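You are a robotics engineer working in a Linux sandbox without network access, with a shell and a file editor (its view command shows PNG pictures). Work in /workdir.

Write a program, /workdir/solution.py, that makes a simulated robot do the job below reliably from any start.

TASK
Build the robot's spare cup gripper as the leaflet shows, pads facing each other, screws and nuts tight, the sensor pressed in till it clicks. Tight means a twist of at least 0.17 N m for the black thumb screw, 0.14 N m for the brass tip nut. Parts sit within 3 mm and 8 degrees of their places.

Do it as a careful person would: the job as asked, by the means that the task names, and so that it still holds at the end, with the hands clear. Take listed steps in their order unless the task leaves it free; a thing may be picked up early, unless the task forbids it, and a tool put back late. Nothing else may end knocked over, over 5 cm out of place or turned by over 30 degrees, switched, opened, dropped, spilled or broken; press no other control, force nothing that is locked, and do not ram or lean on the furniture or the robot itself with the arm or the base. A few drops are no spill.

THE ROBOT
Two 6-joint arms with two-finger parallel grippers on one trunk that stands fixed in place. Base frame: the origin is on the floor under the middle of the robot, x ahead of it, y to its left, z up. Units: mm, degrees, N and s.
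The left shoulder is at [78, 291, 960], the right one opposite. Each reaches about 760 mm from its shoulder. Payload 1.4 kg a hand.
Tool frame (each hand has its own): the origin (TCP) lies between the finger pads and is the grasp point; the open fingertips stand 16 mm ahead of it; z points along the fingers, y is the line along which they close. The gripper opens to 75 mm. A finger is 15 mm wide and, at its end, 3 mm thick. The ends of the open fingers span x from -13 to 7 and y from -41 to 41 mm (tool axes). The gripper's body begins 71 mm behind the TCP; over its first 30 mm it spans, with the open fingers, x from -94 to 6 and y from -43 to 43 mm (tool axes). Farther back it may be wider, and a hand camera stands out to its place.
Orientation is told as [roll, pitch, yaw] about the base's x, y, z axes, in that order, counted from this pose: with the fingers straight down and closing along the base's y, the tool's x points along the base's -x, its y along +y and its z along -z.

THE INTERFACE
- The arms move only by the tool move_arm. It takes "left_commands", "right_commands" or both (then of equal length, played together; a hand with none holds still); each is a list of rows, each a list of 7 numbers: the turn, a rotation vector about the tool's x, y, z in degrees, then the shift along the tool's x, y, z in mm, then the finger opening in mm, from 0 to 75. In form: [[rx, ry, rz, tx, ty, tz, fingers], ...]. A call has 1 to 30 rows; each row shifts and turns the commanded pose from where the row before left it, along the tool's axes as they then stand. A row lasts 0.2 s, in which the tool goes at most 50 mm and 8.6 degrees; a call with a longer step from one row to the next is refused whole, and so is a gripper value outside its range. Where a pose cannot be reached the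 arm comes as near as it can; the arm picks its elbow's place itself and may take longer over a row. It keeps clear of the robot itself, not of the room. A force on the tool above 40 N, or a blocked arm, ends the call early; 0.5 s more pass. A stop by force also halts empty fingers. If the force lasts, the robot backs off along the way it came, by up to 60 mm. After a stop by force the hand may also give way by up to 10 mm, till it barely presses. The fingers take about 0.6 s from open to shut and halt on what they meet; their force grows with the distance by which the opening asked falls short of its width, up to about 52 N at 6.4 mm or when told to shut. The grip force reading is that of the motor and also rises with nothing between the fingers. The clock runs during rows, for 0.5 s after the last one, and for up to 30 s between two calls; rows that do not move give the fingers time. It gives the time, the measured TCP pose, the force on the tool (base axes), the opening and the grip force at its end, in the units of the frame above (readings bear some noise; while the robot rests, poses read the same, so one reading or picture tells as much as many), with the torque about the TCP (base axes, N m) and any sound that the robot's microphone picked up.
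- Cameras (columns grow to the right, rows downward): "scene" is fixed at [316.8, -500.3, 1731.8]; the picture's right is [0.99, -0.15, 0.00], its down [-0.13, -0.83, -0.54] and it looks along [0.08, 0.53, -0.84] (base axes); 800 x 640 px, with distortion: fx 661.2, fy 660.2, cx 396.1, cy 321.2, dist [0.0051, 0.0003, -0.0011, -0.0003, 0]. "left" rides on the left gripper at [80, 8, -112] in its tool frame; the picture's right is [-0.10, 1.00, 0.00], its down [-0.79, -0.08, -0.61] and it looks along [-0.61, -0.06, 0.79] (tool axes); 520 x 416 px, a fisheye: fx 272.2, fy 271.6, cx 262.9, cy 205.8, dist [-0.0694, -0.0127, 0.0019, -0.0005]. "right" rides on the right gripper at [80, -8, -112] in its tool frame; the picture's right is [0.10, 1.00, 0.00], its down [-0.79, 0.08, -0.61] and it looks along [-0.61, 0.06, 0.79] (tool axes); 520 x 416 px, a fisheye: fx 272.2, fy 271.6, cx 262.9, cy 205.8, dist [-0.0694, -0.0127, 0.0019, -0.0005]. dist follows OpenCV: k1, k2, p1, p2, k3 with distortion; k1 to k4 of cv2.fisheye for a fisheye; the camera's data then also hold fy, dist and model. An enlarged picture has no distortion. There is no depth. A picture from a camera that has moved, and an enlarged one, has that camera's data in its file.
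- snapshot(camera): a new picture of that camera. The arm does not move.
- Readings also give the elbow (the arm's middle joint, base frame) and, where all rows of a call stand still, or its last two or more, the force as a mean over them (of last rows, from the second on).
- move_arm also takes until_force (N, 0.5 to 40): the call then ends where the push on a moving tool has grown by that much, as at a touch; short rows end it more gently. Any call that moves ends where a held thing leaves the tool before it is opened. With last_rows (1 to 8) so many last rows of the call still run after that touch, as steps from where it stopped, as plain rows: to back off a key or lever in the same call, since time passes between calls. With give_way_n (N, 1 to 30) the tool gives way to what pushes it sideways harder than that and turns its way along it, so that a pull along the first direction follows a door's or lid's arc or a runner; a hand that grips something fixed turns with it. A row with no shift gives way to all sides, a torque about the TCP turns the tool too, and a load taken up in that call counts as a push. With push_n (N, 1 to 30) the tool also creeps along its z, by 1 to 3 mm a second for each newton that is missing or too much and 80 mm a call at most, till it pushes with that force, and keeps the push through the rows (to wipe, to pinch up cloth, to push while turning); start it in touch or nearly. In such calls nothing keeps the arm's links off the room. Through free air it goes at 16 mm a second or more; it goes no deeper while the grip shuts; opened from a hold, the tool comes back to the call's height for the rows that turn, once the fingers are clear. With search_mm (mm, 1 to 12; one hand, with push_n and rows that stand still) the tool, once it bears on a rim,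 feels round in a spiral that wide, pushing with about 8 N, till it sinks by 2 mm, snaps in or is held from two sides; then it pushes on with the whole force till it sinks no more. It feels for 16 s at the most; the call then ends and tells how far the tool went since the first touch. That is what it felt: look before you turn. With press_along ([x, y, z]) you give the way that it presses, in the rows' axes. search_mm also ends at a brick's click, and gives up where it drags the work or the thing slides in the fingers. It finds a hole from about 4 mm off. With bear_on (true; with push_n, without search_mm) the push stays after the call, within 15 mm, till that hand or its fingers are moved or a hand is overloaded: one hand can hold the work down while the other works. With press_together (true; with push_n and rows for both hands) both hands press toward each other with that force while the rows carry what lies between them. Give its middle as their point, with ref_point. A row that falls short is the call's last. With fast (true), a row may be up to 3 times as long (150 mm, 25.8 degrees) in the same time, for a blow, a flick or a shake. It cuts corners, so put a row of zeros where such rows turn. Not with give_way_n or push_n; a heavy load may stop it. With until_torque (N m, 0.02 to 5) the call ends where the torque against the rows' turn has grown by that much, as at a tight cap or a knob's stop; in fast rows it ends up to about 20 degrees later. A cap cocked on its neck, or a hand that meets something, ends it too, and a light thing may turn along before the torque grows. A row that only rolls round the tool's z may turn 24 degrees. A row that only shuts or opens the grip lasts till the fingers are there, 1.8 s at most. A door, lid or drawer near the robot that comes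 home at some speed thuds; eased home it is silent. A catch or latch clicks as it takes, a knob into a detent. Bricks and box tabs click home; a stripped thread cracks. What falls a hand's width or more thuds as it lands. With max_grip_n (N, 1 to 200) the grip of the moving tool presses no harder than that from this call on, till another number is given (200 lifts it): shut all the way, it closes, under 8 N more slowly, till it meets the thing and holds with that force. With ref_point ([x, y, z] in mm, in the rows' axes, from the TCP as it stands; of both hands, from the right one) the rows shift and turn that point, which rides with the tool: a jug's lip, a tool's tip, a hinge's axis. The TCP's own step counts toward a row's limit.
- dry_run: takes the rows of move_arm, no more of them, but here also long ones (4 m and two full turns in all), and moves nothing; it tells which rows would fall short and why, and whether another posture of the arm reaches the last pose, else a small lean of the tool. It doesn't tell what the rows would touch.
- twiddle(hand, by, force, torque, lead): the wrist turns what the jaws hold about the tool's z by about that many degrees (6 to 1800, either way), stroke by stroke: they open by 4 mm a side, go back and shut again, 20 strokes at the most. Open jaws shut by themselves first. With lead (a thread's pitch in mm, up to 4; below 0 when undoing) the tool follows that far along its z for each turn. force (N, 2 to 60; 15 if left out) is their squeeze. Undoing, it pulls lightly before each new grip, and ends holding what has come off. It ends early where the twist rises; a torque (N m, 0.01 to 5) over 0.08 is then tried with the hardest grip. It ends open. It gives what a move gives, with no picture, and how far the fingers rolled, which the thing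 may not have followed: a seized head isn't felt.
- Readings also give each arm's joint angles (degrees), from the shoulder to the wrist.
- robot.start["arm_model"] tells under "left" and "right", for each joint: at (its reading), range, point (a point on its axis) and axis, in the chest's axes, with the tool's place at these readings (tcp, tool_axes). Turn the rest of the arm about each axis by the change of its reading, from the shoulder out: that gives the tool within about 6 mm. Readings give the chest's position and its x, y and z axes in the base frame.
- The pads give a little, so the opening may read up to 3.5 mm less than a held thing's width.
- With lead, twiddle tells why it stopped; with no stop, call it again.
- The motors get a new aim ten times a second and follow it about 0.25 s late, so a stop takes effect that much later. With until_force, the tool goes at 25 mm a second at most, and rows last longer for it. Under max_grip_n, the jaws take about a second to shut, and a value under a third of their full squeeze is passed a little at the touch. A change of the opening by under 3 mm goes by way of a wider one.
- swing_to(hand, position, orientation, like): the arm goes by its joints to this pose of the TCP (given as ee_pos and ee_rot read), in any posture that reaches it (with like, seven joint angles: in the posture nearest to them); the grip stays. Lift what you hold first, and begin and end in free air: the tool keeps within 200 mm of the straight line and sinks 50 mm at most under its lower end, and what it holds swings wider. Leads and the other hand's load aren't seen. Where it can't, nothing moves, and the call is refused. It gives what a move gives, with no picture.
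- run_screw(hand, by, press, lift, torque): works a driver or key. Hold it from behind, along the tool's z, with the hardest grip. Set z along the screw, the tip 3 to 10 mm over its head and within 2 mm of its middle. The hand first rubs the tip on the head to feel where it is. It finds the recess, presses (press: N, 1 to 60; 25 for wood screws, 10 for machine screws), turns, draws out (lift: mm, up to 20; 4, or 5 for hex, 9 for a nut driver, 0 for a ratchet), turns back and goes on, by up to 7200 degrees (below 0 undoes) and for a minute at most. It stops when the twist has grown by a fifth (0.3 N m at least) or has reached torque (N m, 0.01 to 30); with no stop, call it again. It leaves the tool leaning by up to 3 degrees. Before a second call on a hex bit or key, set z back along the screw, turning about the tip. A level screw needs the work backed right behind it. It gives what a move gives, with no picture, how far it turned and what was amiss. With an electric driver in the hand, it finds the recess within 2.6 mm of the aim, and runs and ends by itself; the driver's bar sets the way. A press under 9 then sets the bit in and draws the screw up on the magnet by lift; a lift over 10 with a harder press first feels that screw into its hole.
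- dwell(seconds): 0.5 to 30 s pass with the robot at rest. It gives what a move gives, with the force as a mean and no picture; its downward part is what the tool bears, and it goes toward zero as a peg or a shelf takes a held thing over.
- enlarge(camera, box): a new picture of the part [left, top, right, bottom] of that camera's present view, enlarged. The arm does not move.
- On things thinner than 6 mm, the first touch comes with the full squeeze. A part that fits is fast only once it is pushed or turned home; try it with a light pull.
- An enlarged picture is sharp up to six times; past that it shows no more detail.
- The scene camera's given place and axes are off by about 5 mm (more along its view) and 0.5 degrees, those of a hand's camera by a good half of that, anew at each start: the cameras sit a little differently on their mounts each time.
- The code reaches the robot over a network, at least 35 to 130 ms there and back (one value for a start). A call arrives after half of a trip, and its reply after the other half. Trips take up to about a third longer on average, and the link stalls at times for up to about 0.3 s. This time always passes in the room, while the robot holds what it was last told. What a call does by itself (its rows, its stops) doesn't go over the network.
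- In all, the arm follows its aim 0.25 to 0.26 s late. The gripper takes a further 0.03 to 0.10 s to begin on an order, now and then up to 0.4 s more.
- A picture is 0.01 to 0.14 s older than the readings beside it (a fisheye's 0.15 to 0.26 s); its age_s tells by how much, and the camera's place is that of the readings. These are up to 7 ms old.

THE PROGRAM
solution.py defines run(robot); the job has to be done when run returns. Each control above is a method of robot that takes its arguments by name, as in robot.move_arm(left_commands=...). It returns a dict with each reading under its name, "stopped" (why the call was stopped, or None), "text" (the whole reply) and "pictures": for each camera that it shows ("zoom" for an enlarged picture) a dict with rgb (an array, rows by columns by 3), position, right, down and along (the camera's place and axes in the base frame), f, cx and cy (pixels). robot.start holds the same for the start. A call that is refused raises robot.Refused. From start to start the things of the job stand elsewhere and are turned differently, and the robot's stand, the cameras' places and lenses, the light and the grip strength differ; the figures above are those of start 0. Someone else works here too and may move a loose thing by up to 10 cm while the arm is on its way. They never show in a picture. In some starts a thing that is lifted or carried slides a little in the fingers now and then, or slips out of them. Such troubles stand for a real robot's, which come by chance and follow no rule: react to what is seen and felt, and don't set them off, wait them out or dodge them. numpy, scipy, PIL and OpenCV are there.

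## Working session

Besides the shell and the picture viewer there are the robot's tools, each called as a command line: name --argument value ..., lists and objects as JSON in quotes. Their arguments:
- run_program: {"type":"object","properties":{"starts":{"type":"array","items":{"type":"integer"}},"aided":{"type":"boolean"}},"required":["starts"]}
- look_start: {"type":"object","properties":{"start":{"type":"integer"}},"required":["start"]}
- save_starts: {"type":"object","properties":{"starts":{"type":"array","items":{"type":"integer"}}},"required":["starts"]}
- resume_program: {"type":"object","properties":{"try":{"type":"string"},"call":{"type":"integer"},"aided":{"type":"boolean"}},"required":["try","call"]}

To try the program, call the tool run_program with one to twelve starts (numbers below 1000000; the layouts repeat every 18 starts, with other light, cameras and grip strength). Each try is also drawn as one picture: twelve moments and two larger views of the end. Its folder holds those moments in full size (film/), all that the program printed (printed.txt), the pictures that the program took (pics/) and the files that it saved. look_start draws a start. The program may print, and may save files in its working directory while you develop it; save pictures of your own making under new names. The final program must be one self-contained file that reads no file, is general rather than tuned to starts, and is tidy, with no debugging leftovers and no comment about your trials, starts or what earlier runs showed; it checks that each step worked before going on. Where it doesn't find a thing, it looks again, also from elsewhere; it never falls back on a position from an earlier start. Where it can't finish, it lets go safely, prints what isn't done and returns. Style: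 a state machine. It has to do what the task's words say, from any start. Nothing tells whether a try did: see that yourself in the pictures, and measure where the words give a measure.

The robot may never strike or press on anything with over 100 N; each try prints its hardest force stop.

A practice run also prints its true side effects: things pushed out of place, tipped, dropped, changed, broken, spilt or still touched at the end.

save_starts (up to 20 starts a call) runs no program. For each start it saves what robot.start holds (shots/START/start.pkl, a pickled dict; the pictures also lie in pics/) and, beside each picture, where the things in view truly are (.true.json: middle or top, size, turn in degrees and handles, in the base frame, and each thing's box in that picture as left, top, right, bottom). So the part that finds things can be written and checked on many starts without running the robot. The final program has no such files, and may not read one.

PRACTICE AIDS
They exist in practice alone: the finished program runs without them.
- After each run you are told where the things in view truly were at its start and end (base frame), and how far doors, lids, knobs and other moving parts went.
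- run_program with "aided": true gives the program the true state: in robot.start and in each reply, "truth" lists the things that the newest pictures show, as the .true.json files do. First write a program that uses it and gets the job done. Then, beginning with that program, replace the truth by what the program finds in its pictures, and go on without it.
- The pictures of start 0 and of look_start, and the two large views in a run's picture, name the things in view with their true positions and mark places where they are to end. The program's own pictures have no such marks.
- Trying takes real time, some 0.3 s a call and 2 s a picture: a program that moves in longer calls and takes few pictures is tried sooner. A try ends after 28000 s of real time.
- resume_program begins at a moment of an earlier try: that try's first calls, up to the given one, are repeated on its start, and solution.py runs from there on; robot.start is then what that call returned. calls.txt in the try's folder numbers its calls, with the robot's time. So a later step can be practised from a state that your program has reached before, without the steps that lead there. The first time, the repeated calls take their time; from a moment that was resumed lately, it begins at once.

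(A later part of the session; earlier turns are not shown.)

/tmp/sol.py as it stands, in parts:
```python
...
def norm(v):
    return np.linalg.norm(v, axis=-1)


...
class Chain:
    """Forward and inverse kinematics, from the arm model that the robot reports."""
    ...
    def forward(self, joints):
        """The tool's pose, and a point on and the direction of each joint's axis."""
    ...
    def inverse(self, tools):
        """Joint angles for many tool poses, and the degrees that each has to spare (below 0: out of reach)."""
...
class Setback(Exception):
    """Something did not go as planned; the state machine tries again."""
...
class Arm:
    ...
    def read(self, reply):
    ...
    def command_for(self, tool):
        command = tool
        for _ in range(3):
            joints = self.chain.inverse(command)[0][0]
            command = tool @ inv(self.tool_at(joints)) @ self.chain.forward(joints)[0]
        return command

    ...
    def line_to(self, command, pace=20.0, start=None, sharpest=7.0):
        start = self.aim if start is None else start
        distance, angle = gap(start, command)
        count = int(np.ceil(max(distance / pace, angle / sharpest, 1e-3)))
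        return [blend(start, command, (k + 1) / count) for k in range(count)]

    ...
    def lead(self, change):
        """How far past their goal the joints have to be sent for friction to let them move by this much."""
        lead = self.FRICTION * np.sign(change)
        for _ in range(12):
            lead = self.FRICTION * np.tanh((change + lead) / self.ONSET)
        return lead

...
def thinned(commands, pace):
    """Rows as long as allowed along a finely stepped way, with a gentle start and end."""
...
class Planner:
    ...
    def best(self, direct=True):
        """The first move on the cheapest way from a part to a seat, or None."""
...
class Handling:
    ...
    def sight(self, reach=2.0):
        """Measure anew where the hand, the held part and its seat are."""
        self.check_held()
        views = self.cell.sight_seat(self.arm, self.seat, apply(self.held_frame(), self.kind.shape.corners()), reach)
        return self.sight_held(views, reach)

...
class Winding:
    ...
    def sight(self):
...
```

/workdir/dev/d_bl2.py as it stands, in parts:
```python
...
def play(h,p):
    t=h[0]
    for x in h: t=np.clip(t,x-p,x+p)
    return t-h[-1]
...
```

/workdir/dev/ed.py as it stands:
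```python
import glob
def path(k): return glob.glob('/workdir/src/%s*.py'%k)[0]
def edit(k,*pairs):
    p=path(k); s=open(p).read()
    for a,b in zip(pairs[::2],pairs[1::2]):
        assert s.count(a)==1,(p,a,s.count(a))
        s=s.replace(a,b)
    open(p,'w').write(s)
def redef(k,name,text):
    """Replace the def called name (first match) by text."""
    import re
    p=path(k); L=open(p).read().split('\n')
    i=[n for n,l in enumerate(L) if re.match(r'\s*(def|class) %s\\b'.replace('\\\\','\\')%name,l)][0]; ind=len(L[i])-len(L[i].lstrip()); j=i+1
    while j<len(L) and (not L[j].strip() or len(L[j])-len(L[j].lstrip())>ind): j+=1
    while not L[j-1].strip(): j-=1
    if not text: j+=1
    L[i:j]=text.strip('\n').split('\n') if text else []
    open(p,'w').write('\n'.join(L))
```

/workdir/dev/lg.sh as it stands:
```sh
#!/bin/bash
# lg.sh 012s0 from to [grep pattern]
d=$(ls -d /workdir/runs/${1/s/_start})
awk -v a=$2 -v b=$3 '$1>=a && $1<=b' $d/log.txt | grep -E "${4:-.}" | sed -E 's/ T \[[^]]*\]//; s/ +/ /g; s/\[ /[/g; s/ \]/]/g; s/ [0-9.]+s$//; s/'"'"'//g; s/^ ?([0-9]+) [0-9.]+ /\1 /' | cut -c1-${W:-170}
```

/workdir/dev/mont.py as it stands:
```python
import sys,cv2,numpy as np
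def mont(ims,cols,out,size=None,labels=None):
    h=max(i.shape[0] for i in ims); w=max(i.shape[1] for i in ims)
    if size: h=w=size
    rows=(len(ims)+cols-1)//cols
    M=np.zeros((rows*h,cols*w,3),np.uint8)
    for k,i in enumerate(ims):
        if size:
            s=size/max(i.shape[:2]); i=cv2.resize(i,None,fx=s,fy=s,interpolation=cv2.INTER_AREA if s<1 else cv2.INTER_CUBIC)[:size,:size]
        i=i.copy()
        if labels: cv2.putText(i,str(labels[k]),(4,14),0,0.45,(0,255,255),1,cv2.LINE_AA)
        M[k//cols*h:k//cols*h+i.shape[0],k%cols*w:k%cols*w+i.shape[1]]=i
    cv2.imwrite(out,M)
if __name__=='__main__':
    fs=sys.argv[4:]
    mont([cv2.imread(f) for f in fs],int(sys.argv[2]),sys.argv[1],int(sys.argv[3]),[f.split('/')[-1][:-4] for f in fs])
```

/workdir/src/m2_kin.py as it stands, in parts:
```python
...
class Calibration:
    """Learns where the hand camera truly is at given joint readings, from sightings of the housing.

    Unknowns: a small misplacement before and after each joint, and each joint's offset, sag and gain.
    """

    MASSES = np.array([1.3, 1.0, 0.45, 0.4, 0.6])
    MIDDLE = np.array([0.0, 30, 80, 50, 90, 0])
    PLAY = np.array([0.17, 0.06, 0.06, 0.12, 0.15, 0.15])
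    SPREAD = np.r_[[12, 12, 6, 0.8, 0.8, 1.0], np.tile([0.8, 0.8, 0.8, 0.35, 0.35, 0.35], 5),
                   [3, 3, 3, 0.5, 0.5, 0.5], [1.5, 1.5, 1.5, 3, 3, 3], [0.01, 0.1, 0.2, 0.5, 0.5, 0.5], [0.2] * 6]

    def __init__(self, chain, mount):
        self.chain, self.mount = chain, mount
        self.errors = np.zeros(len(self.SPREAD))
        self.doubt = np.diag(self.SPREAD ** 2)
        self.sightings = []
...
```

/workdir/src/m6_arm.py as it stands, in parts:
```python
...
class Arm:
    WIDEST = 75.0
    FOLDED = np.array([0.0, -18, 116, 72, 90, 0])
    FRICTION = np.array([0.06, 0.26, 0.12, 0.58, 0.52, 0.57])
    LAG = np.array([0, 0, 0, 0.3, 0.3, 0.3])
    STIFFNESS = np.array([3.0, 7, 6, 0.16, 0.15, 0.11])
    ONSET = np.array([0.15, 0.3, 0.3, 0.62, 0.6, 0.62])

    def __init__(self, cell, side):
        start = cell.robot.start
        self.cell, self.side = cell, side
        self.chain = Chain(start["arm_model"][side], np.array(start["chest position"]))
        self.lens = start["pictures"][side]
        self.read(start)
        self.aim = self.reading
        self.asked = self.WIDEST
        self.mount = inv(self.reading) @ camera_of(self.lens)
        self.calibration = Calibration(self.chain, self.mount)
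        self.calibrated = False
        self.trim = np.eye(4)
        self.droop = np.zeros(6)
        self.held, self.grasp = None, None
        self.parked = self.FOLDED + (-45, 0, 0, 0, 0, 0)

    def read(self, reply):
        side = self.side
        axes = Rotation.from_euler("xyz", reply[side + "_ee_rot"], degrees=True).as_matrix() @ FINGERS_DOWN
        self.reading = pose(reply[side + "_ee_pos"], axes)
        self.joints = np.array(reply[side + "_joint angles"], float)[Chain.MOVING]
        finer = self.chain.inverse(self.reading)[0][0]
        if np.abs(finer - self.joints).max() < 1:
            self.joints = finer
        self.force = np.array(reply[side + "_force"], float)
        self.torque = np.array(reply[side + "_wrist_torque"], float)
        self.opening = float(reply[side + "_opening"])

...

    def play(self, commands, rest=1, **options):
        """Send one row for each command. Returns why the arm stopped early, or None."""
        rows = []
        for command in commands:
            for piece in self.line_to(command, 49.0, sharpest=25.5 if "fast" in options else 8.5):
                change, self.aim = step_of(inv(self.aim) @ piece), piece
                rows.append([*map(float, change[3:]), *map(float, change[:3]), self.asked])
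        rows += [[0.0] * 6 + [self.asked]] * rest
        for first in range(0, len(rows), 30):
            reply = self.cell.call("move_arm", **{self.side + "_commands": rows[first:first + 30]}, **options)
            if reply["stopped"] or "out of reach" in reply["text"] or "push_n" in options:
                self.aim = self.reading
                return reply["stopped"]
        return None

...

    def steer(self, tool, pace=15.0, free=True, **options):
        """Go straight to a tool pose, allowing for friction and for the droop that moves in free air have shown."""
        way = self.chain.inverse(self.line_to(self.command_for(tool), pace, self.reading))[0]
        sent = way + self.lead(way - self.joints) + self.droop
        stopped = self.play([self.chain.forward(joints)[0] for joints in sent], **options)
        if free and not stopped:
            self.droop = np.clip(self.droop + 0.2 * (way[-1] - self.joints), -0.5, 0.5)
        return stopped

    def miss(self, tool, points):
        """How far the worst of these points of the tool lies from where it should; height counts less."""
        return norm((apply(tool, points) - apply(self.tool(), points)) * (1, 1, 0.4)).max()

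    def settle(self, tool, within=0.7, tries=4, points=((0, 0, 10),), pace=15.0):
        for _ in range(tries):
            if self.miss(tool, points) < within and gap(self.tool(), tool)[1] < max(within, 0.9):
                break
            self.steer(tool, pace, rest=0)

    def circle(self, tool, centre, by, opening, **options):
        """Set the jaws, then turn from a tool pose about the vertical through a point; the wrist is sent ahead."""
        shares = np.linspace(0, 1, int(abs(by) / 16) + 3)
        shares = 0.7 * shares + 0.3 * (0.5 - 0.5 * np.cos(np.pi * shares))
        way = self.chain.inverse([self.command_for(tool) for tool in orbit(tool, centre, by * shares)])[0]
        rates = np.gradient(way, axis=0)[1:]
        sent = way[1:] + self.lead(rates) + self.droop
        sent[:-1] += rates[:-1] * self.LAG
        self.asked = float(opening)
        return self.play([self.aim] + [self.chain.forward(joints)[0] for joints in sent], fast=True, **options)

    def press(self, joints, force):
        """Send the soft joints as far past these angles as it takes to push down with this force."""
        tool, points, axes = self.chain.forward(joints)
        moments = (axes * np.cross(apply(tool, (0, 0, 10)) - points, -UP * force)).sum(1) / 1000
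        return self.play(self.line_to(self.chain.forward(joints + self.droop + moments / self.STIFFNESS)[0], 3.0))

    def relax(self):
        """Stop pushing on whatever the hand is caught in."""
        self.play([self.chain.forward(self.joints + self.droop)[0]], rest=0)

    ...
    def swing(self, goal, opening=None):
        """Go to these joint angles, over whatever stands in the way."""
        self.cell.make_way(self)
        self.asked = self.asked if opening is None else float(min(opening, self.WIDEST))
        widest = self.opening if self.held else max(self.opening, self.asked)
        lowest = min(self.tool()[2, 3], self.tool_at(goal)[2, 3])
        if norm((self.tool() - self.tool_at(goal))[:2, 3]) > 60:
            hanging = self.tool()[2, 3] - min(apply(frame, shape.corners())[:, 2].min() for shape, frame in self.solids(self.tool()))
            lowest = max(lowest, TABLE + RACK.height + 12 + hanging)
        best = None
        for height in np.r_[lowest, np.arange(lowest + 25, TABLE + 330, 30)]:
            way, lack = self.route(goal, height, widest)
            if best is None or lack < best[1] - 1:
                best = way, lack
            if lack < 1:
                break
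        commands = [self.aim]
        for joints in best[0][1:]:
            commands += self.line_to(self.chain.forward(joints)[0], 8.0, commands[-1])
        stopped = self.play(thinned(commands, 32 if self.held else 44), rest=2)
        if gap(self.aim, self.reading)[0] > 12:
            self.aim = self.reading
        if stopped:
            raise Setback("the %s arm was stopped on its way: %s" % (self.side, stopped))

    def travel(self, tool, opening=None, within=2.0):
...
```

```bash
cd /workdir/dev; cp -r ../src ../snap/src_032; cat > /tmp/e1.py <<'E'
from ed import *
edit('m6',
'''    ONSET = np.array([0.15, 0.3, 0.3, 0.62, 0.6, 0.62])
''','''    ONSET = np.array([0.15, 0.3, 0.3, 0.62, 0.6, 0.62])
    BACKLASH = np.array([0.156, 0.07, 0, 0.03, 0.08, 0.058])
''',
'''        self.read(start)
        self.aim = self.reading
''','''        self.joints = np.zeros(6)
        self.read(start)
        self.aim, self.corrections = self.reading, 0
''',
'''        self.droop = np.zeros(6)
''','',
'''        self.joints = np.array(reply[side + "_joint angles"], float)[Chain.MOVING]
        finer = self.chain.inverse(self.reading)[0][0]
        if np.abs(finer - self.joints).max() < 1:
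            self.joints = finer
''','''        self.motors = np.array(reply[side + "_joint angles"], float)[Chain.MOVING]
        finer = self.chain.inverse(self.reading)[0][0]
        if np.abs(finer - self.motors).max() < 1:
            self.motors = finer
        self.joints = np.clip(self.joints, self.motors - self.BACKLASH, self.motors + self.BACKLASH)
''',
'''    def play(self, commands, rest=1, **options):''','''    def play(self, commands, rest=2, **options):''',
'''                self.aim = self.reading
                return reply["stopped"]''','''                self.aim, self.corrections = self.reading, 0
                return reply["stopped"]''',
'''            self.steer(tool, pace, rest=0)
''','''            self.steer(tool, pace)
''',
'''        sent = way[1:] + self.lead(rates) + self.droop
''','''        sent = way[1:] + self.lead(rates)
''',
'''for joints in sent], fast=True, **options)''','''for joints in sent], 1, fast=True, **options)''',
'''joints + self.droop + moments''','''joints + moments''',
'''        self.play([self.chain.forward(self.joints + self.droop)[0]], rest=0)''','''        self.play([self.reading])''',
'''        stopped = self.play(thinned(commands, 32 if self.held else 44), rest=2)
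        if gap(self.aim, self.reading)[0] > 12:
            self.aim = self.reading
        if stopped:
            raise Setback("the %s arm was stopped on its way: %s" % (self.side, stopped))
''','''        if stopped := self.play(thinned(commands, 32 if self.held else 44), rest=3):
            raise Setback("the %s arm was stopped on its way: %s" % (self.side, stopped))
        self.corrections = 0
        self.correct_aim(goal - self.lead(goal - best[0][-2]))
''')
redef('m6','steer','''
    def steer(self, tool, pace=15.0, free=True, **options):
        """Go straight to a tool pose, allowing for backlash and friction. free: nothing is touched on the way."""
        way = self.chain.inverse(self.line_to(self.command_for(tool), pace, self.chain.forward(self.joints)[0]))[0]
        way += self.BACKLASH * np.tanh((way - self.joints) / 0.04)
        stopped = self.play([self.chain.forward(motors)[0] for motors in way + self.lead(way - self.motors)], **options)
        if free and not stopped:
            self.correct_aim(way[-1])
        return stopped

    def correct_aim(self, expected):
        """The motors' aim is not told; where they come to rest in free air shows it."""
        share = max(0.2, 1 / (1.6 + self.corrections))
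        self.aim = self.chain.forward(self.chain.inverse(self.aim)[0][0] + share * (self.motors - expected))[0]
        self.corrections += 1
''')
edit('m2','PLAY = np.array([0.17, 0.06, 0.06, 0.12, 0.15, 0.15])','PLAY = np.array([0.12, 0.06, 0.06, 0.12, 0.13, 0.13])')
E
python /tmp/e1.py 2>&1 || (cp /tmp/e1.py . && python e1.py; rm e1.py); grep -n droop ../src/*.py; cd ..; python dev/summ.py 032 | cut -c1-1500
```

```text
Traceback (most recent call last):
  File "/tmp/e1.py", line 1, in <module>
    from ed import *
ModuleNotFoundError: No module named 'ed'
== 126 L0 1785@2116.3 | 41 pinion l20 +2 | 105 rack l20 | 150 rack l35 | 192 dowel l-1 | 227 dowel l1 | 261 cover l20 | 319 screw l20 w24 | 413 screw l25 w31 !!554 jaws lost thumb screw!! w7 | 600 sensor l20 <629 pop> | 633 *finger r25 <662 force> | 666 finger l26 +3 ?0.79[3.3, 0.0, -0.3] | 773 *finger r40 <796 force> | 800 finger l26 +11 !!1118 finger does not go in!! <1129 force> | 1133 finger l26 +1 | 1191 *pad r20 <1216 force> | 1220 pad l21 +1 | 1281 pad r50 <1450 force> +7 ?0.83[-1.7, -0.3, -0.3] | 1475 plate l-10 !!1480 tip plate is not where it was seen!! | 1480 plate l0 ?0.76[2.2, -0.3, 1.3] | 1562 plate l20 ?0.73[-2.0, -0.4, -0.1] | 1623 nut r40 w17 | 1738 *nut r25 <1761 force> | 1765 nut l10
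== 127 L1 1356@1784.5 | 40 pinion l10 +1 | 98 rack l0 | 134 rack l24 +2 | 205 dowel l-1 | 233 dowel l-1 +1 ?0.29[-0.1, 0.6, 0.2] | 279 cover l0 | 335 screw l0 w22 | 429 screw l30 w27 !!554 jaws lost thumb screw!! w6 | 591 *sensor r20 <627 force> | 631 sensor l9 | 668 finger l25 | 715 *finger r20 <737 force> | 741 finger l-20 | 809 pad l41 | 859 *pad r20 <882 force> | 886 pad l11 ?0.8[0.8, -1.6, 0.2] | 934 plate l20 +8 | 1082 plate l35 +2 | 1163 nut l10 w12 !!1235 jaws lost tip nut!! w1 !!1251 jaws lost tip nut!! w5 !!1272 jaws lost tip nut!! w1 !!1284 jaws lost tip nut!! w1 !!1301 jaws lost tip nut!! w1 !!1318 jaws lost tip nut!! w10 !!1356 jaws lost tip nut!!
== 128 L2 830@680.7 | 60 pinion l40 | 110 rack l35 | 160 *rack l35 <185 force> | 189 rack r25 +8 | 439 dowel r0 <459 thud> !!459 right arm was stopped on its way: stopped in row 11 (right hand): held!! | 465 dowel r0 +11 !!757 dowel does not go in!! <768 force> | 772 dowel r0 !!791 jaws did not close on dowel!! | 791 dowel r1 !!802 jaws did not close on dowel!! | 802 dowel r1 !!812 jaws did not close on dowel!! | 812 dowel r1 !!821 jaws did not close on dowel!! | 821 dowel r1 !!830 jaws did not close on dowel!!
== 129 L3 1813@2091.3 | 34 pinion r35 +3 | 117 rack l40 | 178 **rack l60 <195 force> !!199 no jaw rack is in sight!! | 209 rack r30 ?0.66[-2.5, -0.2, -0.1] | 266 dowel r-30 +1 | 313 dowel l45 | 346 *cover l40 <367 force> | 371 cover r35 +8 | 563 screw r20 w17 | 651 screw l40 +2 w51 | 834 sensor l30 | 877 finger r25 ?0.78[2.2, -0.1, -0.1] | 956 *finger l40 <973 force> | 977 finger l40 | 1056 pad r30 +1 | 1134 pad r46 +7 | 1331 plate r30 | 1381 *plate r20 <1400 force> | 1404 plate l40 | 1458 nut r30 w33 | 1598 *nut r-10 <1626 force> | 1630 nut l40 +1 w25
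== 131 L5 1903@1958.7 | 39 pinion l20 | 89 rack l20 | 124 rack l40 +2 | 202 dowel l-1 | 240 dowel r30 | 293 cover l19 ?0.53[0.3, -0.7, 2.1] | 345 screw l0 w23 !!448 jaws lost thumb screw!! w7 | 483 screw r25 +2 w25 | 600 sensor r35 | 640 *finger r0 <657 force> | 661 finger l20 +12 !!953 finger does not go in!! <964 force> | 968 finger l21 | 1046 *finger r30 <1070 force> | 1074 finger l25 ?0.89[3.4, -0.1, 0.7] | 1166 *pad r1 <1183 force> | 1187 pad l20 +11 !!1421 pad does not go in!! <1430 force> | 1434 pad l21 +7 | 1588 pad r46 +11 !!1878 pad does not go in!! <1881 force> !!1881 right arm was stopped on its way: stopped in row 23 (right hand): forc!! <1883 force> <1884 force> <1886 force> <1887 force> <1888 force> <1889 force> <1890 force> | 1894 pad r46 !!1898 pad is not where it was seen!!
== 133 L7 1767@2028.7 | 62 pinion l25 | 94 rack l20 | 138 rack l40 +3 | 232 dowel r0 +7 | 380 dowel l35 +1 | 419 cover l30 | 476 screw r20 w21 | 558 screw r40 w22 | 658 sensor r25 | 688 finger r40 | 742 finger l50 ?0.78[4.0, -0.6, -0.4] | 838 pad r30 +6 | 985 *pad r0 <1010 force> | 1014 pad l30 +11 !!1267 pad does not go in!! <1278 force> | 1282 pad l32 +1 | 1350 plate l25 +1 | 1422 **plate r-20 <1444 force> | 1448 plate r25 +1 | 1507 nut r25 !!1511 tip nut is not where it was seen!! | 1520 nut r25 !!1523 tip nut is not where it was seen!! | 1531 nut r25 w21 | 1640 nut r35 w30
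== 135 L9 2090@2097.6 | 46 pinion l20 | 86 rack l25 | 133 rack l40 | 174 dowel l-20 +4 | 263 dowel l35 +11 !!415 dowel does not go in!! <426 force> | 430 dowel l30 ?0.11[-0.1, 0.1, -0.0] | 471 cover l30 | 571 screw r35 w30 | 706 *screw r40/-32 <726 force> | 730 screw l29/-40 +11 !!969 thumb screw does not go in!! <980 force> | 984 screw l29/-40 +1 w25 | 1102 sensor l20 | 1127 *finger r30 <1154 force> | 1158 finger l20 | 1225 *finger r50 !!1230 finger lies otherwise than was thought!! | 1234 *finger r55 <1253 force> | 1257 *finger l60/-30 !!1262 finger is not where it was seen!! | 1266 finger l25 !!1270 finger is not where it was seen!! | 1270 finger l35 +4 | 1403 pad l-20 +11 !!1677 pad does not go in!! <1688 force> | 1692 pad l-20 +2 ?0.43[-2.3, 0.4, 1.5] | 1787 *pad r40/-50 <1811 force> | 1815 pad l30 +11 !!2090 pad does not go in!!
== 136 L10 2397@2314.5 | 39 pinion r30 | 85 rack r20 | 120 *rack l40 <155 force> | 159 rack r25 ?0.62[3.6, 0.5, -0.1] | 235 dowel r0 +2 | 334 dowel r0 +11 | 626 cover r0 | 731 screw r0 w27 | 865 screw r20 +11 !!1144 thumb screw does not go in!! <1155 force> | 1159 screw r20 +11 !!1449 thumb screw does not go in!! <1456 force> | 1460 screw r20 w17 | 1560 sensor r25 | 1594 finger r10 ?0.75[-1.7, 0.7, -0.1] | 1650 finger r25 !!1670 jaws did not close on finger!! | 1670 finger r26 !!1674 finger is not where it was seen!! | 1674 *finger r20 <1701 force> | 1705 finger r-35/55 | 1767 **pad r36 <1793 force> | 1797 pad r1 | 1850 **pad r35 <1878 force> | 1882 pad r10 +1 | 1930 plate r10 +1 | 1989 plate r35 +3 | 2061 nut r20 w14 | 2171 nut r25 +9
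== 138 L12 1919@2140.4 | 36 pinion l10 | 96 rack l10 ?0.65[-2.8, 0.1, -0.0] | 130 *rack l20 !!146 jaw rack slipped out of jaws!! | 152 rack l20 +1 | 204 dowel l-1 +2 | 260 dowel r-29 +2 ?0.0[0.0, 0.0, 0.0] | 338 cover l20 | 392 screw r25 w23 | 496 screw l30 w22 | 585 sensor l10 | 615 finger r40 | 682 *finger r10 <707 force> | 711 finger l-20 ?0.66[-2.0, 0.0, 0.2] | 784 *pad r0 <811 force> | 815 pad l10 +11 !!1097 pad does not go in!! <1107 force> | 1111 pad l11 +11 !!1354 pad does not go in!! <1361 force> | 1365 pad l11 +2 ?0.67[-2.5, 0.5, -0.4] | 1432 **pad r30 | 1457 pad l20 | 1489 plate l25 !!1507 left arm was stopped on its way: stopped in row 8 (left hand): held th!! | 1513 plate r40 | 1567 *plate l10 !!1572 tip plate is not where it was seen!! | 1577 plate l25 +3 | 1682 nut r35 w14 !!1784 jaws lost tip nut!! <1788 out> w1 !!1801 jaws lost tip nut!! w16 !!1850 jaws lost tip nut!! w1 !!1867 jaws lost tip nut!! w1 !!1884 jaws lost tip nut!! w1 !!1901 jaws lost tip nut!! <1907 out> <1908 out> w1 !!1919 jaws lost tip nut!!
== 140 L14 543@824.0 | 50 pinion l0 | 95 rack l0 +1 | 136 rack l0 | 174 dowel l0 | 203 dowel l0 | 231 cover l0 ?0.34[0.4, -0.4, 0.7] | 294 screw l25 w14 !!371 thumb screw is not tight!! w8 !!400 thumb screw is not tight!! w7 !!425 thumb screw is not tight!! w7 !!452 thumb screw is not tight!! w7 !!477 thumb screw is not tight!! w7 !!506 thumb screw is not tight!! w11 !!543 thumb screw is not tight!!
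== 141 L15 187@188.6 | 40 **pad l35 <78 force> | 82 pinion l25 !!85 pinion is not where it was seen!! | 98 pinion l25 !!102 pinion is not where it was seen!! | 116 pinion l25 !!119 pinion is not where it was seen!! | 133 pinion l25 !!136 pinion is not where it was seen!! | 150 pinion l25 !!153 pinion is not where it was seen!! | 167 pinion l25 !!170 pinion is not where it was seen!! | 184 pinion l25 !!187 pinion is not where it was seen!!
== 143 L17 637@604.8 | 35 *finger l35 <71 force> | 75 pinion l25 | 109 rack l20 | 158 rack l25 +11 | 364 dowel l-20 | 414 dowel l35 | 446 cover l30 ?0.29[-0.5, -0.3, 0.4] | 528 screw l30 !!532 thumb screw is not where it was seen!! | 532 screw r40 !!550 right hand's camera could not be calibrated!! | 550 screw r40 !!568 right hand's camera could not be calibrated!! | 568 screw r40 !!585 right hand's camera could not be calibrated!! | 585 screw r40 !!602 right hand's camera could not be calibrated!! | 602 screw r40 !!619 right hand's camera could not be calibrated!! | 619 screw r40 !!637 right hand's camera could not be calibrated!!
```

```bash
cd /workdir/dev; cat > e1.py <<'E'
from ed import *
edit('m6','''            if reply["stopped"] or "out of reach" in reply["text"] or "push_n" in options:
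                self.aim, self.corrections = self.reading, 0
                return reply["stopped"]''','''            if reply["stopped"] or "out of reach" in reply["text"]:
                self.aim, self.corrections = self.reading, 0
                return reply["stopped"] or "out of reach"''')
E
python e1.py; cd ..; W=210 dev/lg.sh 032s140 231 296 "DIP|align|SEATED|SUNK|STATE|sink|release|rise|set_jaws|relax|fit cover" | tail -32;  W=210 dev/lg.sh 032s143 500 530 "DIP|align|SEATED|SUNK|STATE|sink|release|rise|set_jaws|relax|fit cover" | tail -18; W=210 dev/lg.sh 032s131 330 345 "DIP|align|SEATED|SUNK|STATE|sink|release|rise|set_jaws|relax|fit cover" | tail -18
```

```text
239 l 9 rise<pick [24.6 591.2 797.9] F [0.8 0.1 -3.] op 55.8 59.4 
239 STATE insert cover real 530 cpu 50
244 fit cover sight_held<sight [(l, 243), (s, 244)] score 0.77 n 632 d [0.01 -0.17 -0.25 0.55 -0.26 -0.03]
247 fit cover sight_held<sight [(l, 246), (s, 247)] score 0.78 n 631 d [0.07 0.09 0.19 -0.05 0.03 0.03]
247 align [0.08 0.32 87.4] [-0.13 -0.27 0.04]
252 l 6 sink<enter [304.7 449.5 901.2] F [-0.4 -0.6 -0.6] op 55.8 59.3 {until_force: 16} 
254 fit cover sight_held<sight [(l, 253), (s, 254)] score 0.75 n 632 d [-0.28 0. -0.11 0.16 -0.08 -0.07]
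254 DIP 0 83 [0.41 -0.39 77.59 -0.16 0.13 0.16] [-0.4 -0.6 -0.6]
257 fit cover sight_held<sight [(l, 256), (s, 257)] score 0.79 n 637 d [0.24 -0.04 0.15 -0.19 0.04 0.11]
257 align [0.86 0.34 73.65] [-0.1 -0.09 0.17]
262 l 6 sink<enter [305.3 450.6 889.5] F [-0.5 -1.1 -0.9] op 55.8 59.0 {until_force: 16} 
264 fit cover sight_held<sight [(l, 263), (s, 264)] score 0.76 n 631 d [-0.09 -0.04 -0.19 0.08 -0.01 -0.03]
264 DIP 0 71 [0.48 -1.71 65.79 -0.25 0.09 0.14] [-0.5 -1.1 -0.9]
270 fit cover sight_held<sight [(l, 269), (s, 270)] score 0.78 n 571 d [-0.21 0.39 0.31 -0.21 -0.09 0.05]
270 align [-1.54 -0.03 19.4] [-0.26 0.23 0.27]
275 fit cover sight_held<sight [(l, 274), (s, 275)] score 0.73 n 557 d [1.53 -1.26 1.19 -0.46 0.26 -0.12]
275 align [-0.21 -2.44 18.82] [-0.4 0.1 0.01]
281 fit cover sight_held<sight [(l, 280), (s, 281)] score 0.75 n 553 d [-1.71 1.13 -1.48 0.41 -0.21 -0.03]
281 align [-0.93 -0.65 16.14] [0.26 -0.07 -0.25]
286 l 6 sink<enter [302.4 452.1 834.1] F [-0.1 -2.2 7.6] op 55.8 58.8 {until_force: 16} 
288 fit cover sight_held<sight [(l, 287), (s, 288)] score 0.79 n 567 d [0.15 0.17 0.45 0.86 0.95 0.08]
288 DIP 0 16 [2.92 -0.54 12.64 -0.13 -2.21 0.13] [-0.1 -2.2 7.6]
289 l 4 sink<insert [302.9 452.5 831.8] F [1.9 -3.8 12.2] op 55.8 58.8 {until_force: 16} 
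289 SUNK [-1.05 2.6 10.27] [1.9 -3.8 12.2]
289 STATE let_go cover real 633 cpu 52
290 l 1 relax<release [303.4 452.3 831.7] F [-0.2 -2.9 0.4] op 55.8 59.1 
291 l 2 set_jaws<release [303.4 452.4 831.8] F [0.3 -0.4 0.5] op 61.8 0.1 
292 l 6 rise<release [301.9 452.4 857.6] F [0.5 0.2 -1.9] op 61.8 0.1 
294 fit cover let_go<enter [(l, 293), (s, 294)] score 0.34 n 565 d [-0.01 0.57 0.7 0.97 -0.94 0.06]
294 SEATED cover 0.34 [0.41 -0.4 0.7 -1.36 -0.02 0.06]
294 STATE choose real 642 cpu 53
294 STATE pick thumb screw real 642 cpu 53
503 align [-1.71 0.46 16.25] [0.2 0.14 0.09]
509 fit cover sight_held<sight [(l, 508), (s, 509)] score 0.65 n 474 d [0.13 0.02 0.73 -0.36 0.09 0.06]
509 align [-1.79 -0.47 17.19] [-0.36 0.22 0.05]
515 fit cover sight_held<sight [(l, 514), (s, 515)] score 0.51 n 479 d [0.55 -0.02 0.66 -0.49 -0.13 0.37]
515 align [-0.84 -1.31 17.55] [-0.85 0.09 0.42]
520 l 7 sink<enter [530.5 158.3 833.3] F [-0.3 0.1 4.1] op 55.5 58.0 {until_force: 16} 
522 fit cover sight_held<sight [(l, 521), (s, 522)] score 0.47 n 483 d [-0.04 0.42 0.45 0.92 -0.56 -0.7]
522 DIP 0 16 [-0.88 1.22 10.73 1.09 1.01 -0.87] [-0.3 0.1 4.1]
523 l 3 sink<insert [531.1 159. 831.7] F [-2.8 1.4 8.1] op 55.5 59.0 {until_force: 16} 
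523 SUNK [1.72 1.5 9.04] [-2.8 1.4 8.1]
523 STATE let_go cover real 984 cpu 57
524 l 1 relax<release [531.4 159. 832.4] F [-1. 1. 5.2] op 55.5 58.9 
525 l 2 set_jaws<release [532.9 158.8 832.2] F [-4.5 1.2 -0.7] op 61.7 0.1 
526 l 6 rise<release [531. 158.6 853.] F [0.7 -0.4 -0.5] op 61.7 0.0 
528 fit cover let_go<enter [(l, 527), (s, 528)] score 0.29 n 525 d [0.29 -0.46 0.44 -0.41 -0.21 0.46]
528 SEATED cover 0.29 [-0.46 -0.29 0.44 -0.21 0.41 0.46]
528 STATE choose real 992 cpu 57
528 STATE pick thumb screw real 992 cpu 57
331 fit cover sight_held<sight [(l, 330), (s, 331)] score 0.73 n 471 d [-0.02 -0.79 -0.03 0.09 -0.08 -0.01]
331 DIP 0 71 [0.6 0.6 66.77 0.08 0.19 0.01] [-1.3 -0.1 -1.4]
334 fit cover sight_held<sight [(l, 333), (s, 334)] score 0.56 n 418 d [0.39 1.36 0.27 -0.34 1.05 0.3]
334 align [-0.7 -0.76 23.38] [-0.15 1.08 0.26]
337 l 6 sink<enter [483.9 92.7 833.7] F [-1.2 0.6 -1.2] op 55.6 50.9 {until_force: 16} 
339 fit cover sight_held<sight [(l, 338), (s, 339)] score 0.71 n 328 d [-0.03 -1.92 -0.02 0.16 -0.32 -0.1]
339 DIP 0 16 [-0.09 1.62 7.05 -0.01 0.16 -0.02] [-1.2 0.6 -1.2]
340 l 2 sink<insert [483.6 92. 833.6] F [0.4 0.6 1.1] op 55.6 50.6 {until_force: 16} 
340 SUNK [1.39 -0.64 6.87] [0.4 0.6 1.1]
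340 STATE let_go cover real 755 cpu 48
341 l 1 relax<release [483.4 92.1 833.6] F [3.2 0.1 1.5] op 55.6 50.8 
342 l 2 set_jaws<release [482.4 92.7 832.4] F [3.1 -1.1 -0.2] op 61.6 0.1 
343 l 6 rise<release [483.1 92. 856.3] F [0. -0.9 -0.5] op 61.6 0.1 
345 fit cover let_go<enter [(l, 344), (s, 345)] score 0.53 n 407 d [0.71 0.3 2.11 0.95 0.7 -0.01]
345 SEATED cover 0.53 [0.3 -0.71 2.11 0.69 -0.95 -0.01]
345 STATE choose real 764 cpu 49
345 STATE pick thumb screw real 764 cpu 49
```

```bash
cd /workdir; P="DIP|align|SEATED|SUNK|STATE|sink|release|rise|set_jaws|relax|fit dowel|grasp"; W=190 dev/lg.sh 032s135 445 471 "$P" | tail -22;  W=190 dev/lg.sh 032s138 275 338 "$P" | tail -36; W=190 dev/lg.sh 032s127 250 279 "$P" | tail -18; cat dev/sf.py
```

```text
451 fit dowel sight_held<sight [(l, 450), (s, 451)] score 0.49 n 34 d [2.52 0.03 6.49 0.93 -2.42 0.33]
451 grasp change [-4.27 -1. -5.1 0.18 3.44 -0.49]
456 fit dowel sight_held<sight [(l, 455), (s, 456)] score 0.54 n 40 d [0.22 -0.19 0.13 -0.45 -0.42 0.46]
456 grasp change [-0.1 -0.11 -0.07 0.25 -0.14 -0.71]
456 align [3.57 1.58 17.03] [-0.61 -1.11 1.19]
462 fit dowel sight_held<sight [(l, 461), (s, 462)] score 0.55 n 40 d [-0.02 0.17 0.05 0.27 -0.02 -0.16]
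462 grasp change [-0.05 0.09 -0.03 -0.1 -0.15 0.26]
462 align [0.3 0.51 12.68] [0.56 -0.27 -0.08]
463 l 7 sink<enter [505. 49.1 840.] F [-1.4 0.9 0.3] op 4.3 59.2 {until_force: 16} 
465 fit dowel sight_held<sight [(l, 464), (s, 465)] score 0.55 n 21 d [-0.14 0.25 -0.09 0.57 0.12 -0.42]
465 grasp change [0.09 0.13 0.05 -0.24 -0.19 0.65]
465 DIP 0 10 [0.52 0.41 6.21 0.96 -0.67 -0.33] [-1.4 0.9 0.3]
466 l 4 sink<insert [505.7 51. 837.9] F [-1. -1.3 11.] op 4.3 58.8 {until_force: 16} 
466 SUNK [1.19 2.32 3.99] [-1. -1.3 11.]
466 STATE let_go dowel real 902 cpu 52
467 l 1 relax<release [505.6 50.7 839.2] F [1.3 -1.2 5.2] op 4.3 59.3 
468 l 2 set_jaws<release [506.3 50.7 839.8] F [-0.7 1.8 0.6] op 12.2 0.0 
469 l 6 rise<release [505.5 51.3 867.3] F [0.1 -0.5 -1.] op 12.2 0.1 
471 fit dowel let_go<enter [(l, 470), (s, 471)] score 0.11 n 47 d [-0.05 -0.14 -0.02 0.46 0.17 0.01]
471 SEATED dowel 0.11 [-0.14 0.05 -0.02 0.17 -0.46 0.01]
471 STATE choose real 911 cpu 53
471 STATE pick cover real 912 cpu 53
286 fit dowel refit<pick [(r, 286)] score 0.81 n 52 d [0.12 0.84 0.15 0.06 1.33 0.24]
289 r 2 set_jaws<pick [351.2 -162.1 780.2] F [-0.9 -0.3 0.8] op 4.6 57.1 {max_grip_n: 200} 
290 r 9 rise<pick [351.1 -162.9 809.7] F [0.1 -0.4 -1.1] op 4.6 56.9 
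290 STATE insert dowel real 612 cpu 43
294 fit dowel sight_held<sight [(r, 293), (s, 294)] score 0.00 n 0 d [0. 0. 0. 0. 0. 0.]
297 fit dowel sight_held<sight [(r, 296), (s, 297)] score 0.00 n 0 d [0. 0. 0. 0. 0. 0.]
297 align [-1.29 -0.28 13.77] [-0.37 0.25 -0.12]
301 fit dowel sight_held<sight [(r, 300), (s, 301)] score 0.00 n 0 d [0. 0. 0. 0. 0. 0.]
301 align [0.12 0.95 8.71] [-0.08 0.06 -0.22]
303 r 6 sink<enter [466.3 8.2 838.6] F [0.2 -0.5 0.9] op 4.6 56.8 {until_force: 16} 
305 fit dowel sight_held<sight [(r, 304), (s, 305)] score 0.00 n 0 d [0. 0. 0. 0. 0. 0.]
305 DIP 0 10 [-0.15 0.61 7.15 0.22 0.01 0.26] [0.2 -0.5 0.9]
308 fit dowel sight_held<sight [(r, 307), (s, 308)] score 0.00 n 0 d [0. 0. 0. 0. 0. 0.]
308 align [-0.06 -0.05 9.27] [0.09 -0.28 0.22]
313 r 6 sink<enter [465.2 6.7 840.] F [-1.5 -1.1 2.3] op 4.6 57.1 {until_force: 16} 
315 fit dowel sight_held<sight [(r, 314), (s, 315)] score 0.00 n 0 d [0. 0. 0. 0. 0. 0.]
315 DIP 1 10 [0.17 -1.16 8.75 0.19 0.45 -0.07] [-1.5 -1.1 2.3]
318 fit dowel sight_held<sight [(r, 317), (s, 318)] score 0.00 n 0 d [0. 0. 0. 0. 0. 0.]
318 align [1.3 0.92 12.99] [0.36 0.17 -0.1]
322 fit dowel sight_held<sight [(r, 321), (s, 322)] score 0.00 n 0 d [0. 0. 0. 0. 0. 0.]
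322 align [-1.87 -0.63 11.49] [0.07 0.14 -0.16]
327 fit dowel sight_held<sight [(r, 326), (s, 327)] score 0.00 n 0 d [0. 0. 0. 0. 0. 0.]
327 align [-1.45 -0.34 12.39] [-0.05 0.06 -0.08]
330 r 6 sink<enter [467. 7.9 835.8] F [-1.9 -0.5 1.1] op 4.6 56.8 {until_force: 16} 
332 fit dowel sight_held<sight [(r, 331), (s, 332)] score 0.00 n 0 d [0. 0. 0. 0. 0. 0.]
332 DIP 2 10 [-0.22 0.4 5.15 -0.04 0.22 0.09] [-1.9 -0.5 1.1]
333 r 4 sink<insert [465.5 8.9 830.3] F [2.4 -1.4 4.2] op 4.6 57.0 {until_force: 16} 
333 SUNK [-1.16 1.35 -0.35] [2.4 -1.4 4.2]
333 STATE let_go dowel real 683 cpu 45
334 r 1 relax<release [465.8 8.5 830.8] F [2.8 0.4 1.7] op 4.6 57.2 
335 r 2 set_jaws<release [465.7 8.4 830.6] F [0.9 0.9 1.1] op 11.6 0.0 
336 r 6 rise<release [464.6 7. 854.1] F [-0.7 -0.5 -1.4] op 11.6 0.0 
338 fit dowel let_go<enter [(r, 337), (s, 338)] score 0.00 n 0 d [0. 0. 0. 0. 0. 0.]
338 SEATED dowel 0.0 [0. 0. 0. 0. 0. 0.]
338 STATE choose real 691 cpu 46
338 STATE pick cover real 691 cpu 46
263 DIP 0 10 [1.29 2.23 9.07 0.68 0.3 -0.31] [1.2 -2.4 8.9]
266 fit dowel sight_held<sight [(l, 265), (s, 266)] score 0.00 n 0 d [0. 0. 0. 0. 0. 0.]
266 align [2.5 -0.47 12.15] [-0.12 -0.46 0.01]
270 fit dowel sight_held<sight [(l, 269), (s, 270)] score 0.00 n 0 d [0. 0. 0. 0. 0. 0.]
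270 align [0.55 0.29 12.5] [-0.1 -0.03 0.03]
271 l 7 sink<enter [467.7 108.5 838.4] F [-0.5 -0.1 0.1] op 4.7 49.9 {until_force: 16} 
273 fit dowel sight_held<sight [(l, 272), (s, 273)] score 0.00 n 0 d [0. 0. 0. 0. 0. 0.]
273 DIP 1 10 [-0.47 0.22 6.27 -0.31 -0.01 0.02] [-0.5 -0.1 0.1]
274 l 4 sink<insert [467.6 108.6 831.3] F [-3.9 1.5 0.7] op 4.7 50.1 {until_force: 16} 
274 SUNK [0.48 0.7 -0.87] [-3.9 1.5 0.7]
274 STATE let_go dowel real 561 cpu 40
275 l 1 relax<release [467.6 108.7 832.2] F [-4.1 2.1 -0.3] op 4.7 50.1 
276 l 2 set_jaws<release [468.2 108.8 832.8] F [-4. 2. 0.7] op 11.7 0.0 
277 l 5 rise<release [467.3 108.9 853.4] F [1.4 -1.3 -1.] op 11.7 0.1 
279 fit dowel let_go<enter [(l, 278), (s, 279)] score 0.29 n 12 d [-0.56 -0.11 0.19 0.23 0.15 0.]
279 SEATED dowel 0.29 [-0.12 0.55 0.19 0.15 -0.23 0.]
279 STATE choose real 567 cpu 40
279 STATE pick cover real 567 cpu 40
"""show fits: sf.py RUN cols size n1 n2 ... (call numbers, or a:b ranges); prefix r = raw"""
import sys,pickle,glob,cv2,numpy as np
from mont import mont
def fits(run):
    out=[]
    try:
        with open(run+'/fits.pkl','rb') as f:
            while True: out.append(pickle.load(f))
    except (EOFError,FileNotFoundError,pickle.UnpicklingError): pass
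    return out
def picmap(run):
    calls=[l.split() for l in open(run+'/calls.txt')]
    ns=[int(c[0]) for c in calls if c[3] in('enlarge','snapshot')]
    fs=[f for f in sorted(glob.glob(run+'/pics/*.png'),key=lambda f:int(f.split('/')[-1].split('_')[0])) if not f.split('/')[-1].startswith('000_')]
    return dict(zip(ns[len(ns)-len(fs):],fs))
def rundir(a): return sorted(glob.glob('/workdir/runs/'+a.replace('s','_start') +('' if 's' in a else '_*')))[0]
if __name__=='__main__':
    run=rundir(sys.argv[1]); pm=picmap(run); F=fits(run); ims=[]; labs=[]
    for a in sys.argv[4:]:
        raw=a[0]=='r'; a=a.lstrip('r')
        ns=[n for n in pm if int(a.split(':')[0])<=n<=int(a.split(':')[-1])]
        for n in ns:
            im=cv2.imread(pm[n]); lab=str(n); last={}
            for r in F:
                for v in r['views']:
                    if v['n']==n: last[r['name']]=(r,v)
            for k,(r,v) in enumerate(last.values()):
                lab+=' %s %.2f'%(r['name'],r['score'])
                if not raw:
                    for p in v['px']: cv2.circle(im,(int(p[0]*16),int(p[1]*16)),14,[(0,255,0),(255,0,255),(0,255,255),(255,255,0)][k%4],-1,cv2.LINE_AA,4)
            ims.append(np.ascontiguousarray(im[::-1,::-1]) if im.shape[0]==im.shape[1] else im); labs.append(lab)
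    mont(ims,int(sys.argv[2]),'/workdir/view/m.png',int(sys.argv[3]),labs)
```

```bash
cd /workdir; python dev/sf.py 032s135 4 300 464 465 470 471; cp view/m.png view/a1.png; python dev/sf.py 032s138 4 300 331 332 337 338; cp view/m.png view/a2.png; python dev/sf.py 032s127 4 300 272 273 278 279; python -c "
import cv2,numpy as np
cv2.imwrite('view/m2.png',np.vstack([cv2.imread('view/%s.png'%n) for n in ('a1','a2','m')]))"; for s in 135 138 127; do ls runs/032_start$s | grep -v ck_ | tr '\n' ' '; done
```

```text
calls.txt film film.png fits.pkl log.txt pics printed.txt q.txt solution.py calls.txt film film.png fits.pkl log.txt pics printed.txt q.txt solution.py calls.txt film film.png fits.pkl log.txt pics printed.txt q.txt solution.py 
```

View /workdir/view/m2.png

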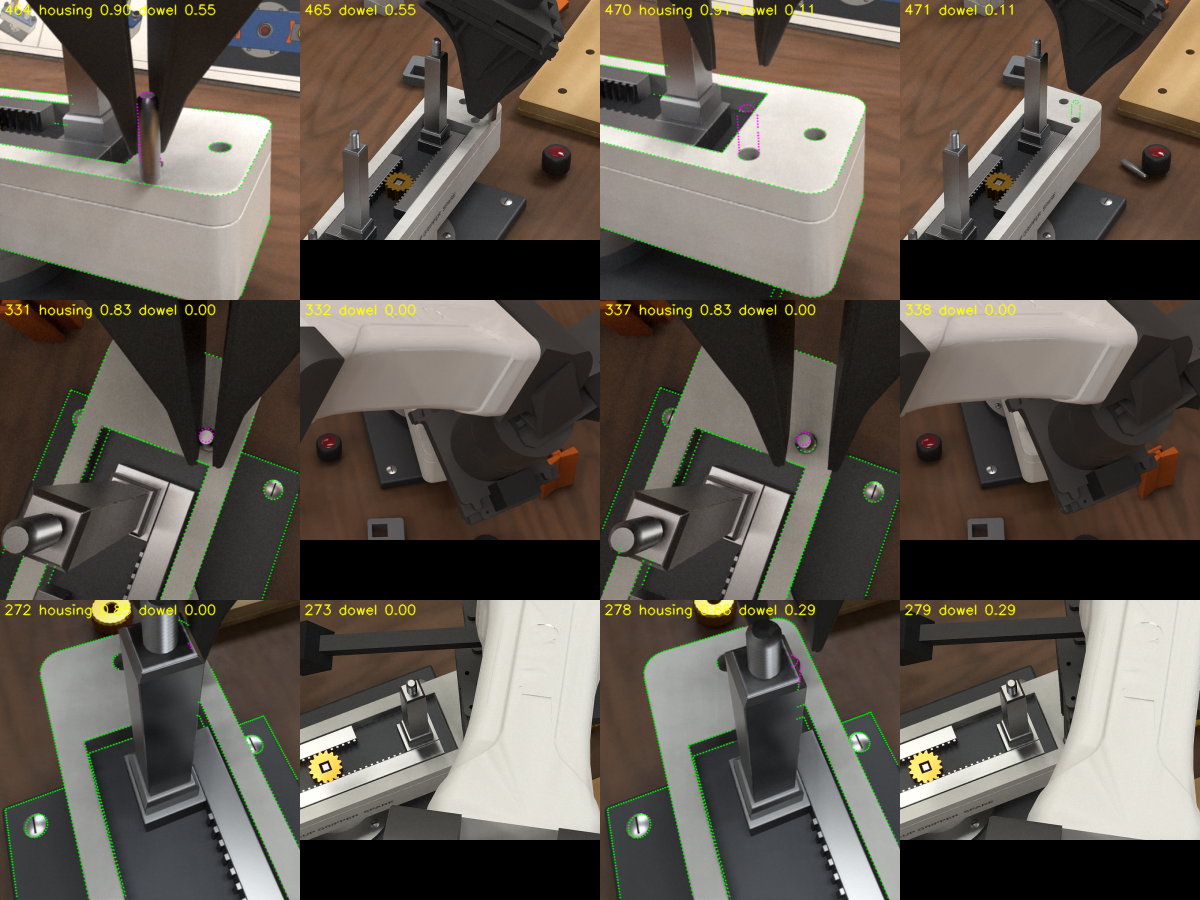

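```bash
cd /workdir; cat > dev/d_gr.py <<'E'
import sys,glob,re,numpy as np
np.set_printoptions(precision=1,suppress=True,linewidth=200)
R={}
for d in sorted(glob.glob('/workdir/runs/%s_*'%sys.argv[1])):
    first=False
    for l in open(d+'/log.txt'):
        if 'STATE insert' in l: first=True
        m=re.match(r'\s*(\d+) .* fit (.*) sight_held<sight.*score (\S+) n (\d+) d \[(.*)\]',l)
        if m and first:
            first=False; v=np.array(m[5].split(),float); R.setdefault(m[2],[]).append((d[-3:],m[1],float(m[3]),int(m[4]),v))
for k,L in R.items():
    V=np.array([x[4] for x in L]); print(k,len(L),'median|.|',np.median(np.abs(V),0),'score',np.percentile([x[2] for x in L],[10,50]).round(2).tolist(),'n',np.percentile([x[3] for x in L],[10,50]))
    for x in L:
        if np.linalg.norm(x[4][:3])>2.2 or x[2]<0.4: print('    ',*x)
E
python dev/d_gr.py 032
```

```text
pinion 11 median|.| [0.3 0.1 0.4 0.2 0.2 0.1] score [0.52, 0.58] n [64. 68.]
     129 64 0.17 64 [-0.6  0.   0.1 -0.1  0.6 -0.3]
jaw rack 22 median|.| [0.7 0.3 0.5 0.3 0.4 0.2] score [0.5, 0.6] n [428.8 639. ]
     138 112 0.48 618 [-0.   0.  -3.   2.2 -0.2 -0.4]
     143 129 0.55 638 [ 2.5 -0.3 -0.2 -0.2 -0.6 -0.2]
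dowel 22 median|.| [0.2 0.4 0.4 0.8 0.3 0. ] score [0.28, 0.6] n [14.1 22. ]
     128 489 0.38 29 [ 0.3 -1.  -0.1 -1.2 -0.2  0.1]
     129 326 0.88 22 [ 0.9 -1.5  2.1 -0.8 -0.4  0. ]
     135 194 0.26 18 [ 0.1 -0.5  0.   0.3  0.1  0.1]
     135 451 0.27 38 [ 0.1 -0.4  0.5 -0.3  0.   0.2]
     138 294 0.0 0 [0. 0. 0. 0. 0. 0.]
cover 10 median|.| [0.2 1.3 0.3 0.1 0.3 0.1] score [0.61, 0.72] n [548.5 566.5]
     143 461 0.62 569 [ 0.3 -2.3  0.2  0.1 -0.1  0. ]
thumb screw 20 median|.| [0.5 0.2 0.9 0.3 0.3 0.1] score [0.29, 0.58] n [ 87.9 116. ]
     126 427 0.18 91 [ 0.3  0.2 -0.1  0.1 -0.1 -0.1]
     129 582 0.3 181 [-0.6 -0.8  0.6  0.   0.2 -0. ]
     133 576 0.5 132 [-2.  -0.3 -1.  -0.5  1.5  0. ]
     136 888 0.23 136 [ 0.1 -0.  -0.   0.  -1.2 -0. ]
     140 310 0.55 98 [ 1.3  0.4  2.1  0.6 -0.3 -0.6]
sensor 8 median|.| [0.5 0.1 0.9 0.1 0.6 0. ] score [0.22, 0.6] n [107.4 116.5]
     135 1114 0.22 134 [ 0.4 -0.1  0.6  0.1 -1.2 -0.1]
     136 1576 0.58 172 [-0.7 -0.2  2.4 -0.1  0.8 -0. ]
     138 598 0.22 115 [-0.3  0.1  0.1 -0.5 -1.1 -0.1]
finger 18 median|.| [0.4 0.3 0.5 0.3 0.5 0.2] score [0.62, 0.7] n [135.7 230.5]
pad 21 median|.| [0.2 0.8 0.4 0.9 0.2 0.4] score [0.49, 0.67] n [152. 232.]
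     129 1152 0.65 294 [-0.2 -0.8  2.2 -1.6  0.2  0.8]
     131 1610 0.74 181 [-0.3 -4.5  0.3 -5.6  0.  -0.3]
     136 1816 0.74 389 [ 0.5 -1.6  2.  -0.7  0.5  0.2]
     138 1473 0.6 208 [ 0.1 -3.2  0.1  2.8 -0.1  0.8]
tip plate 12 median|.| [0.7 0.2 0.6 0.2 0.6 0.3] score [0.58, 0.67] n [ 97.6 152.5]
tip nut 9 median|.| [0.5 0.5 0.4 0.8 1.5 0.1] score [0.44, 0.5] n [78.8 99. ]
```

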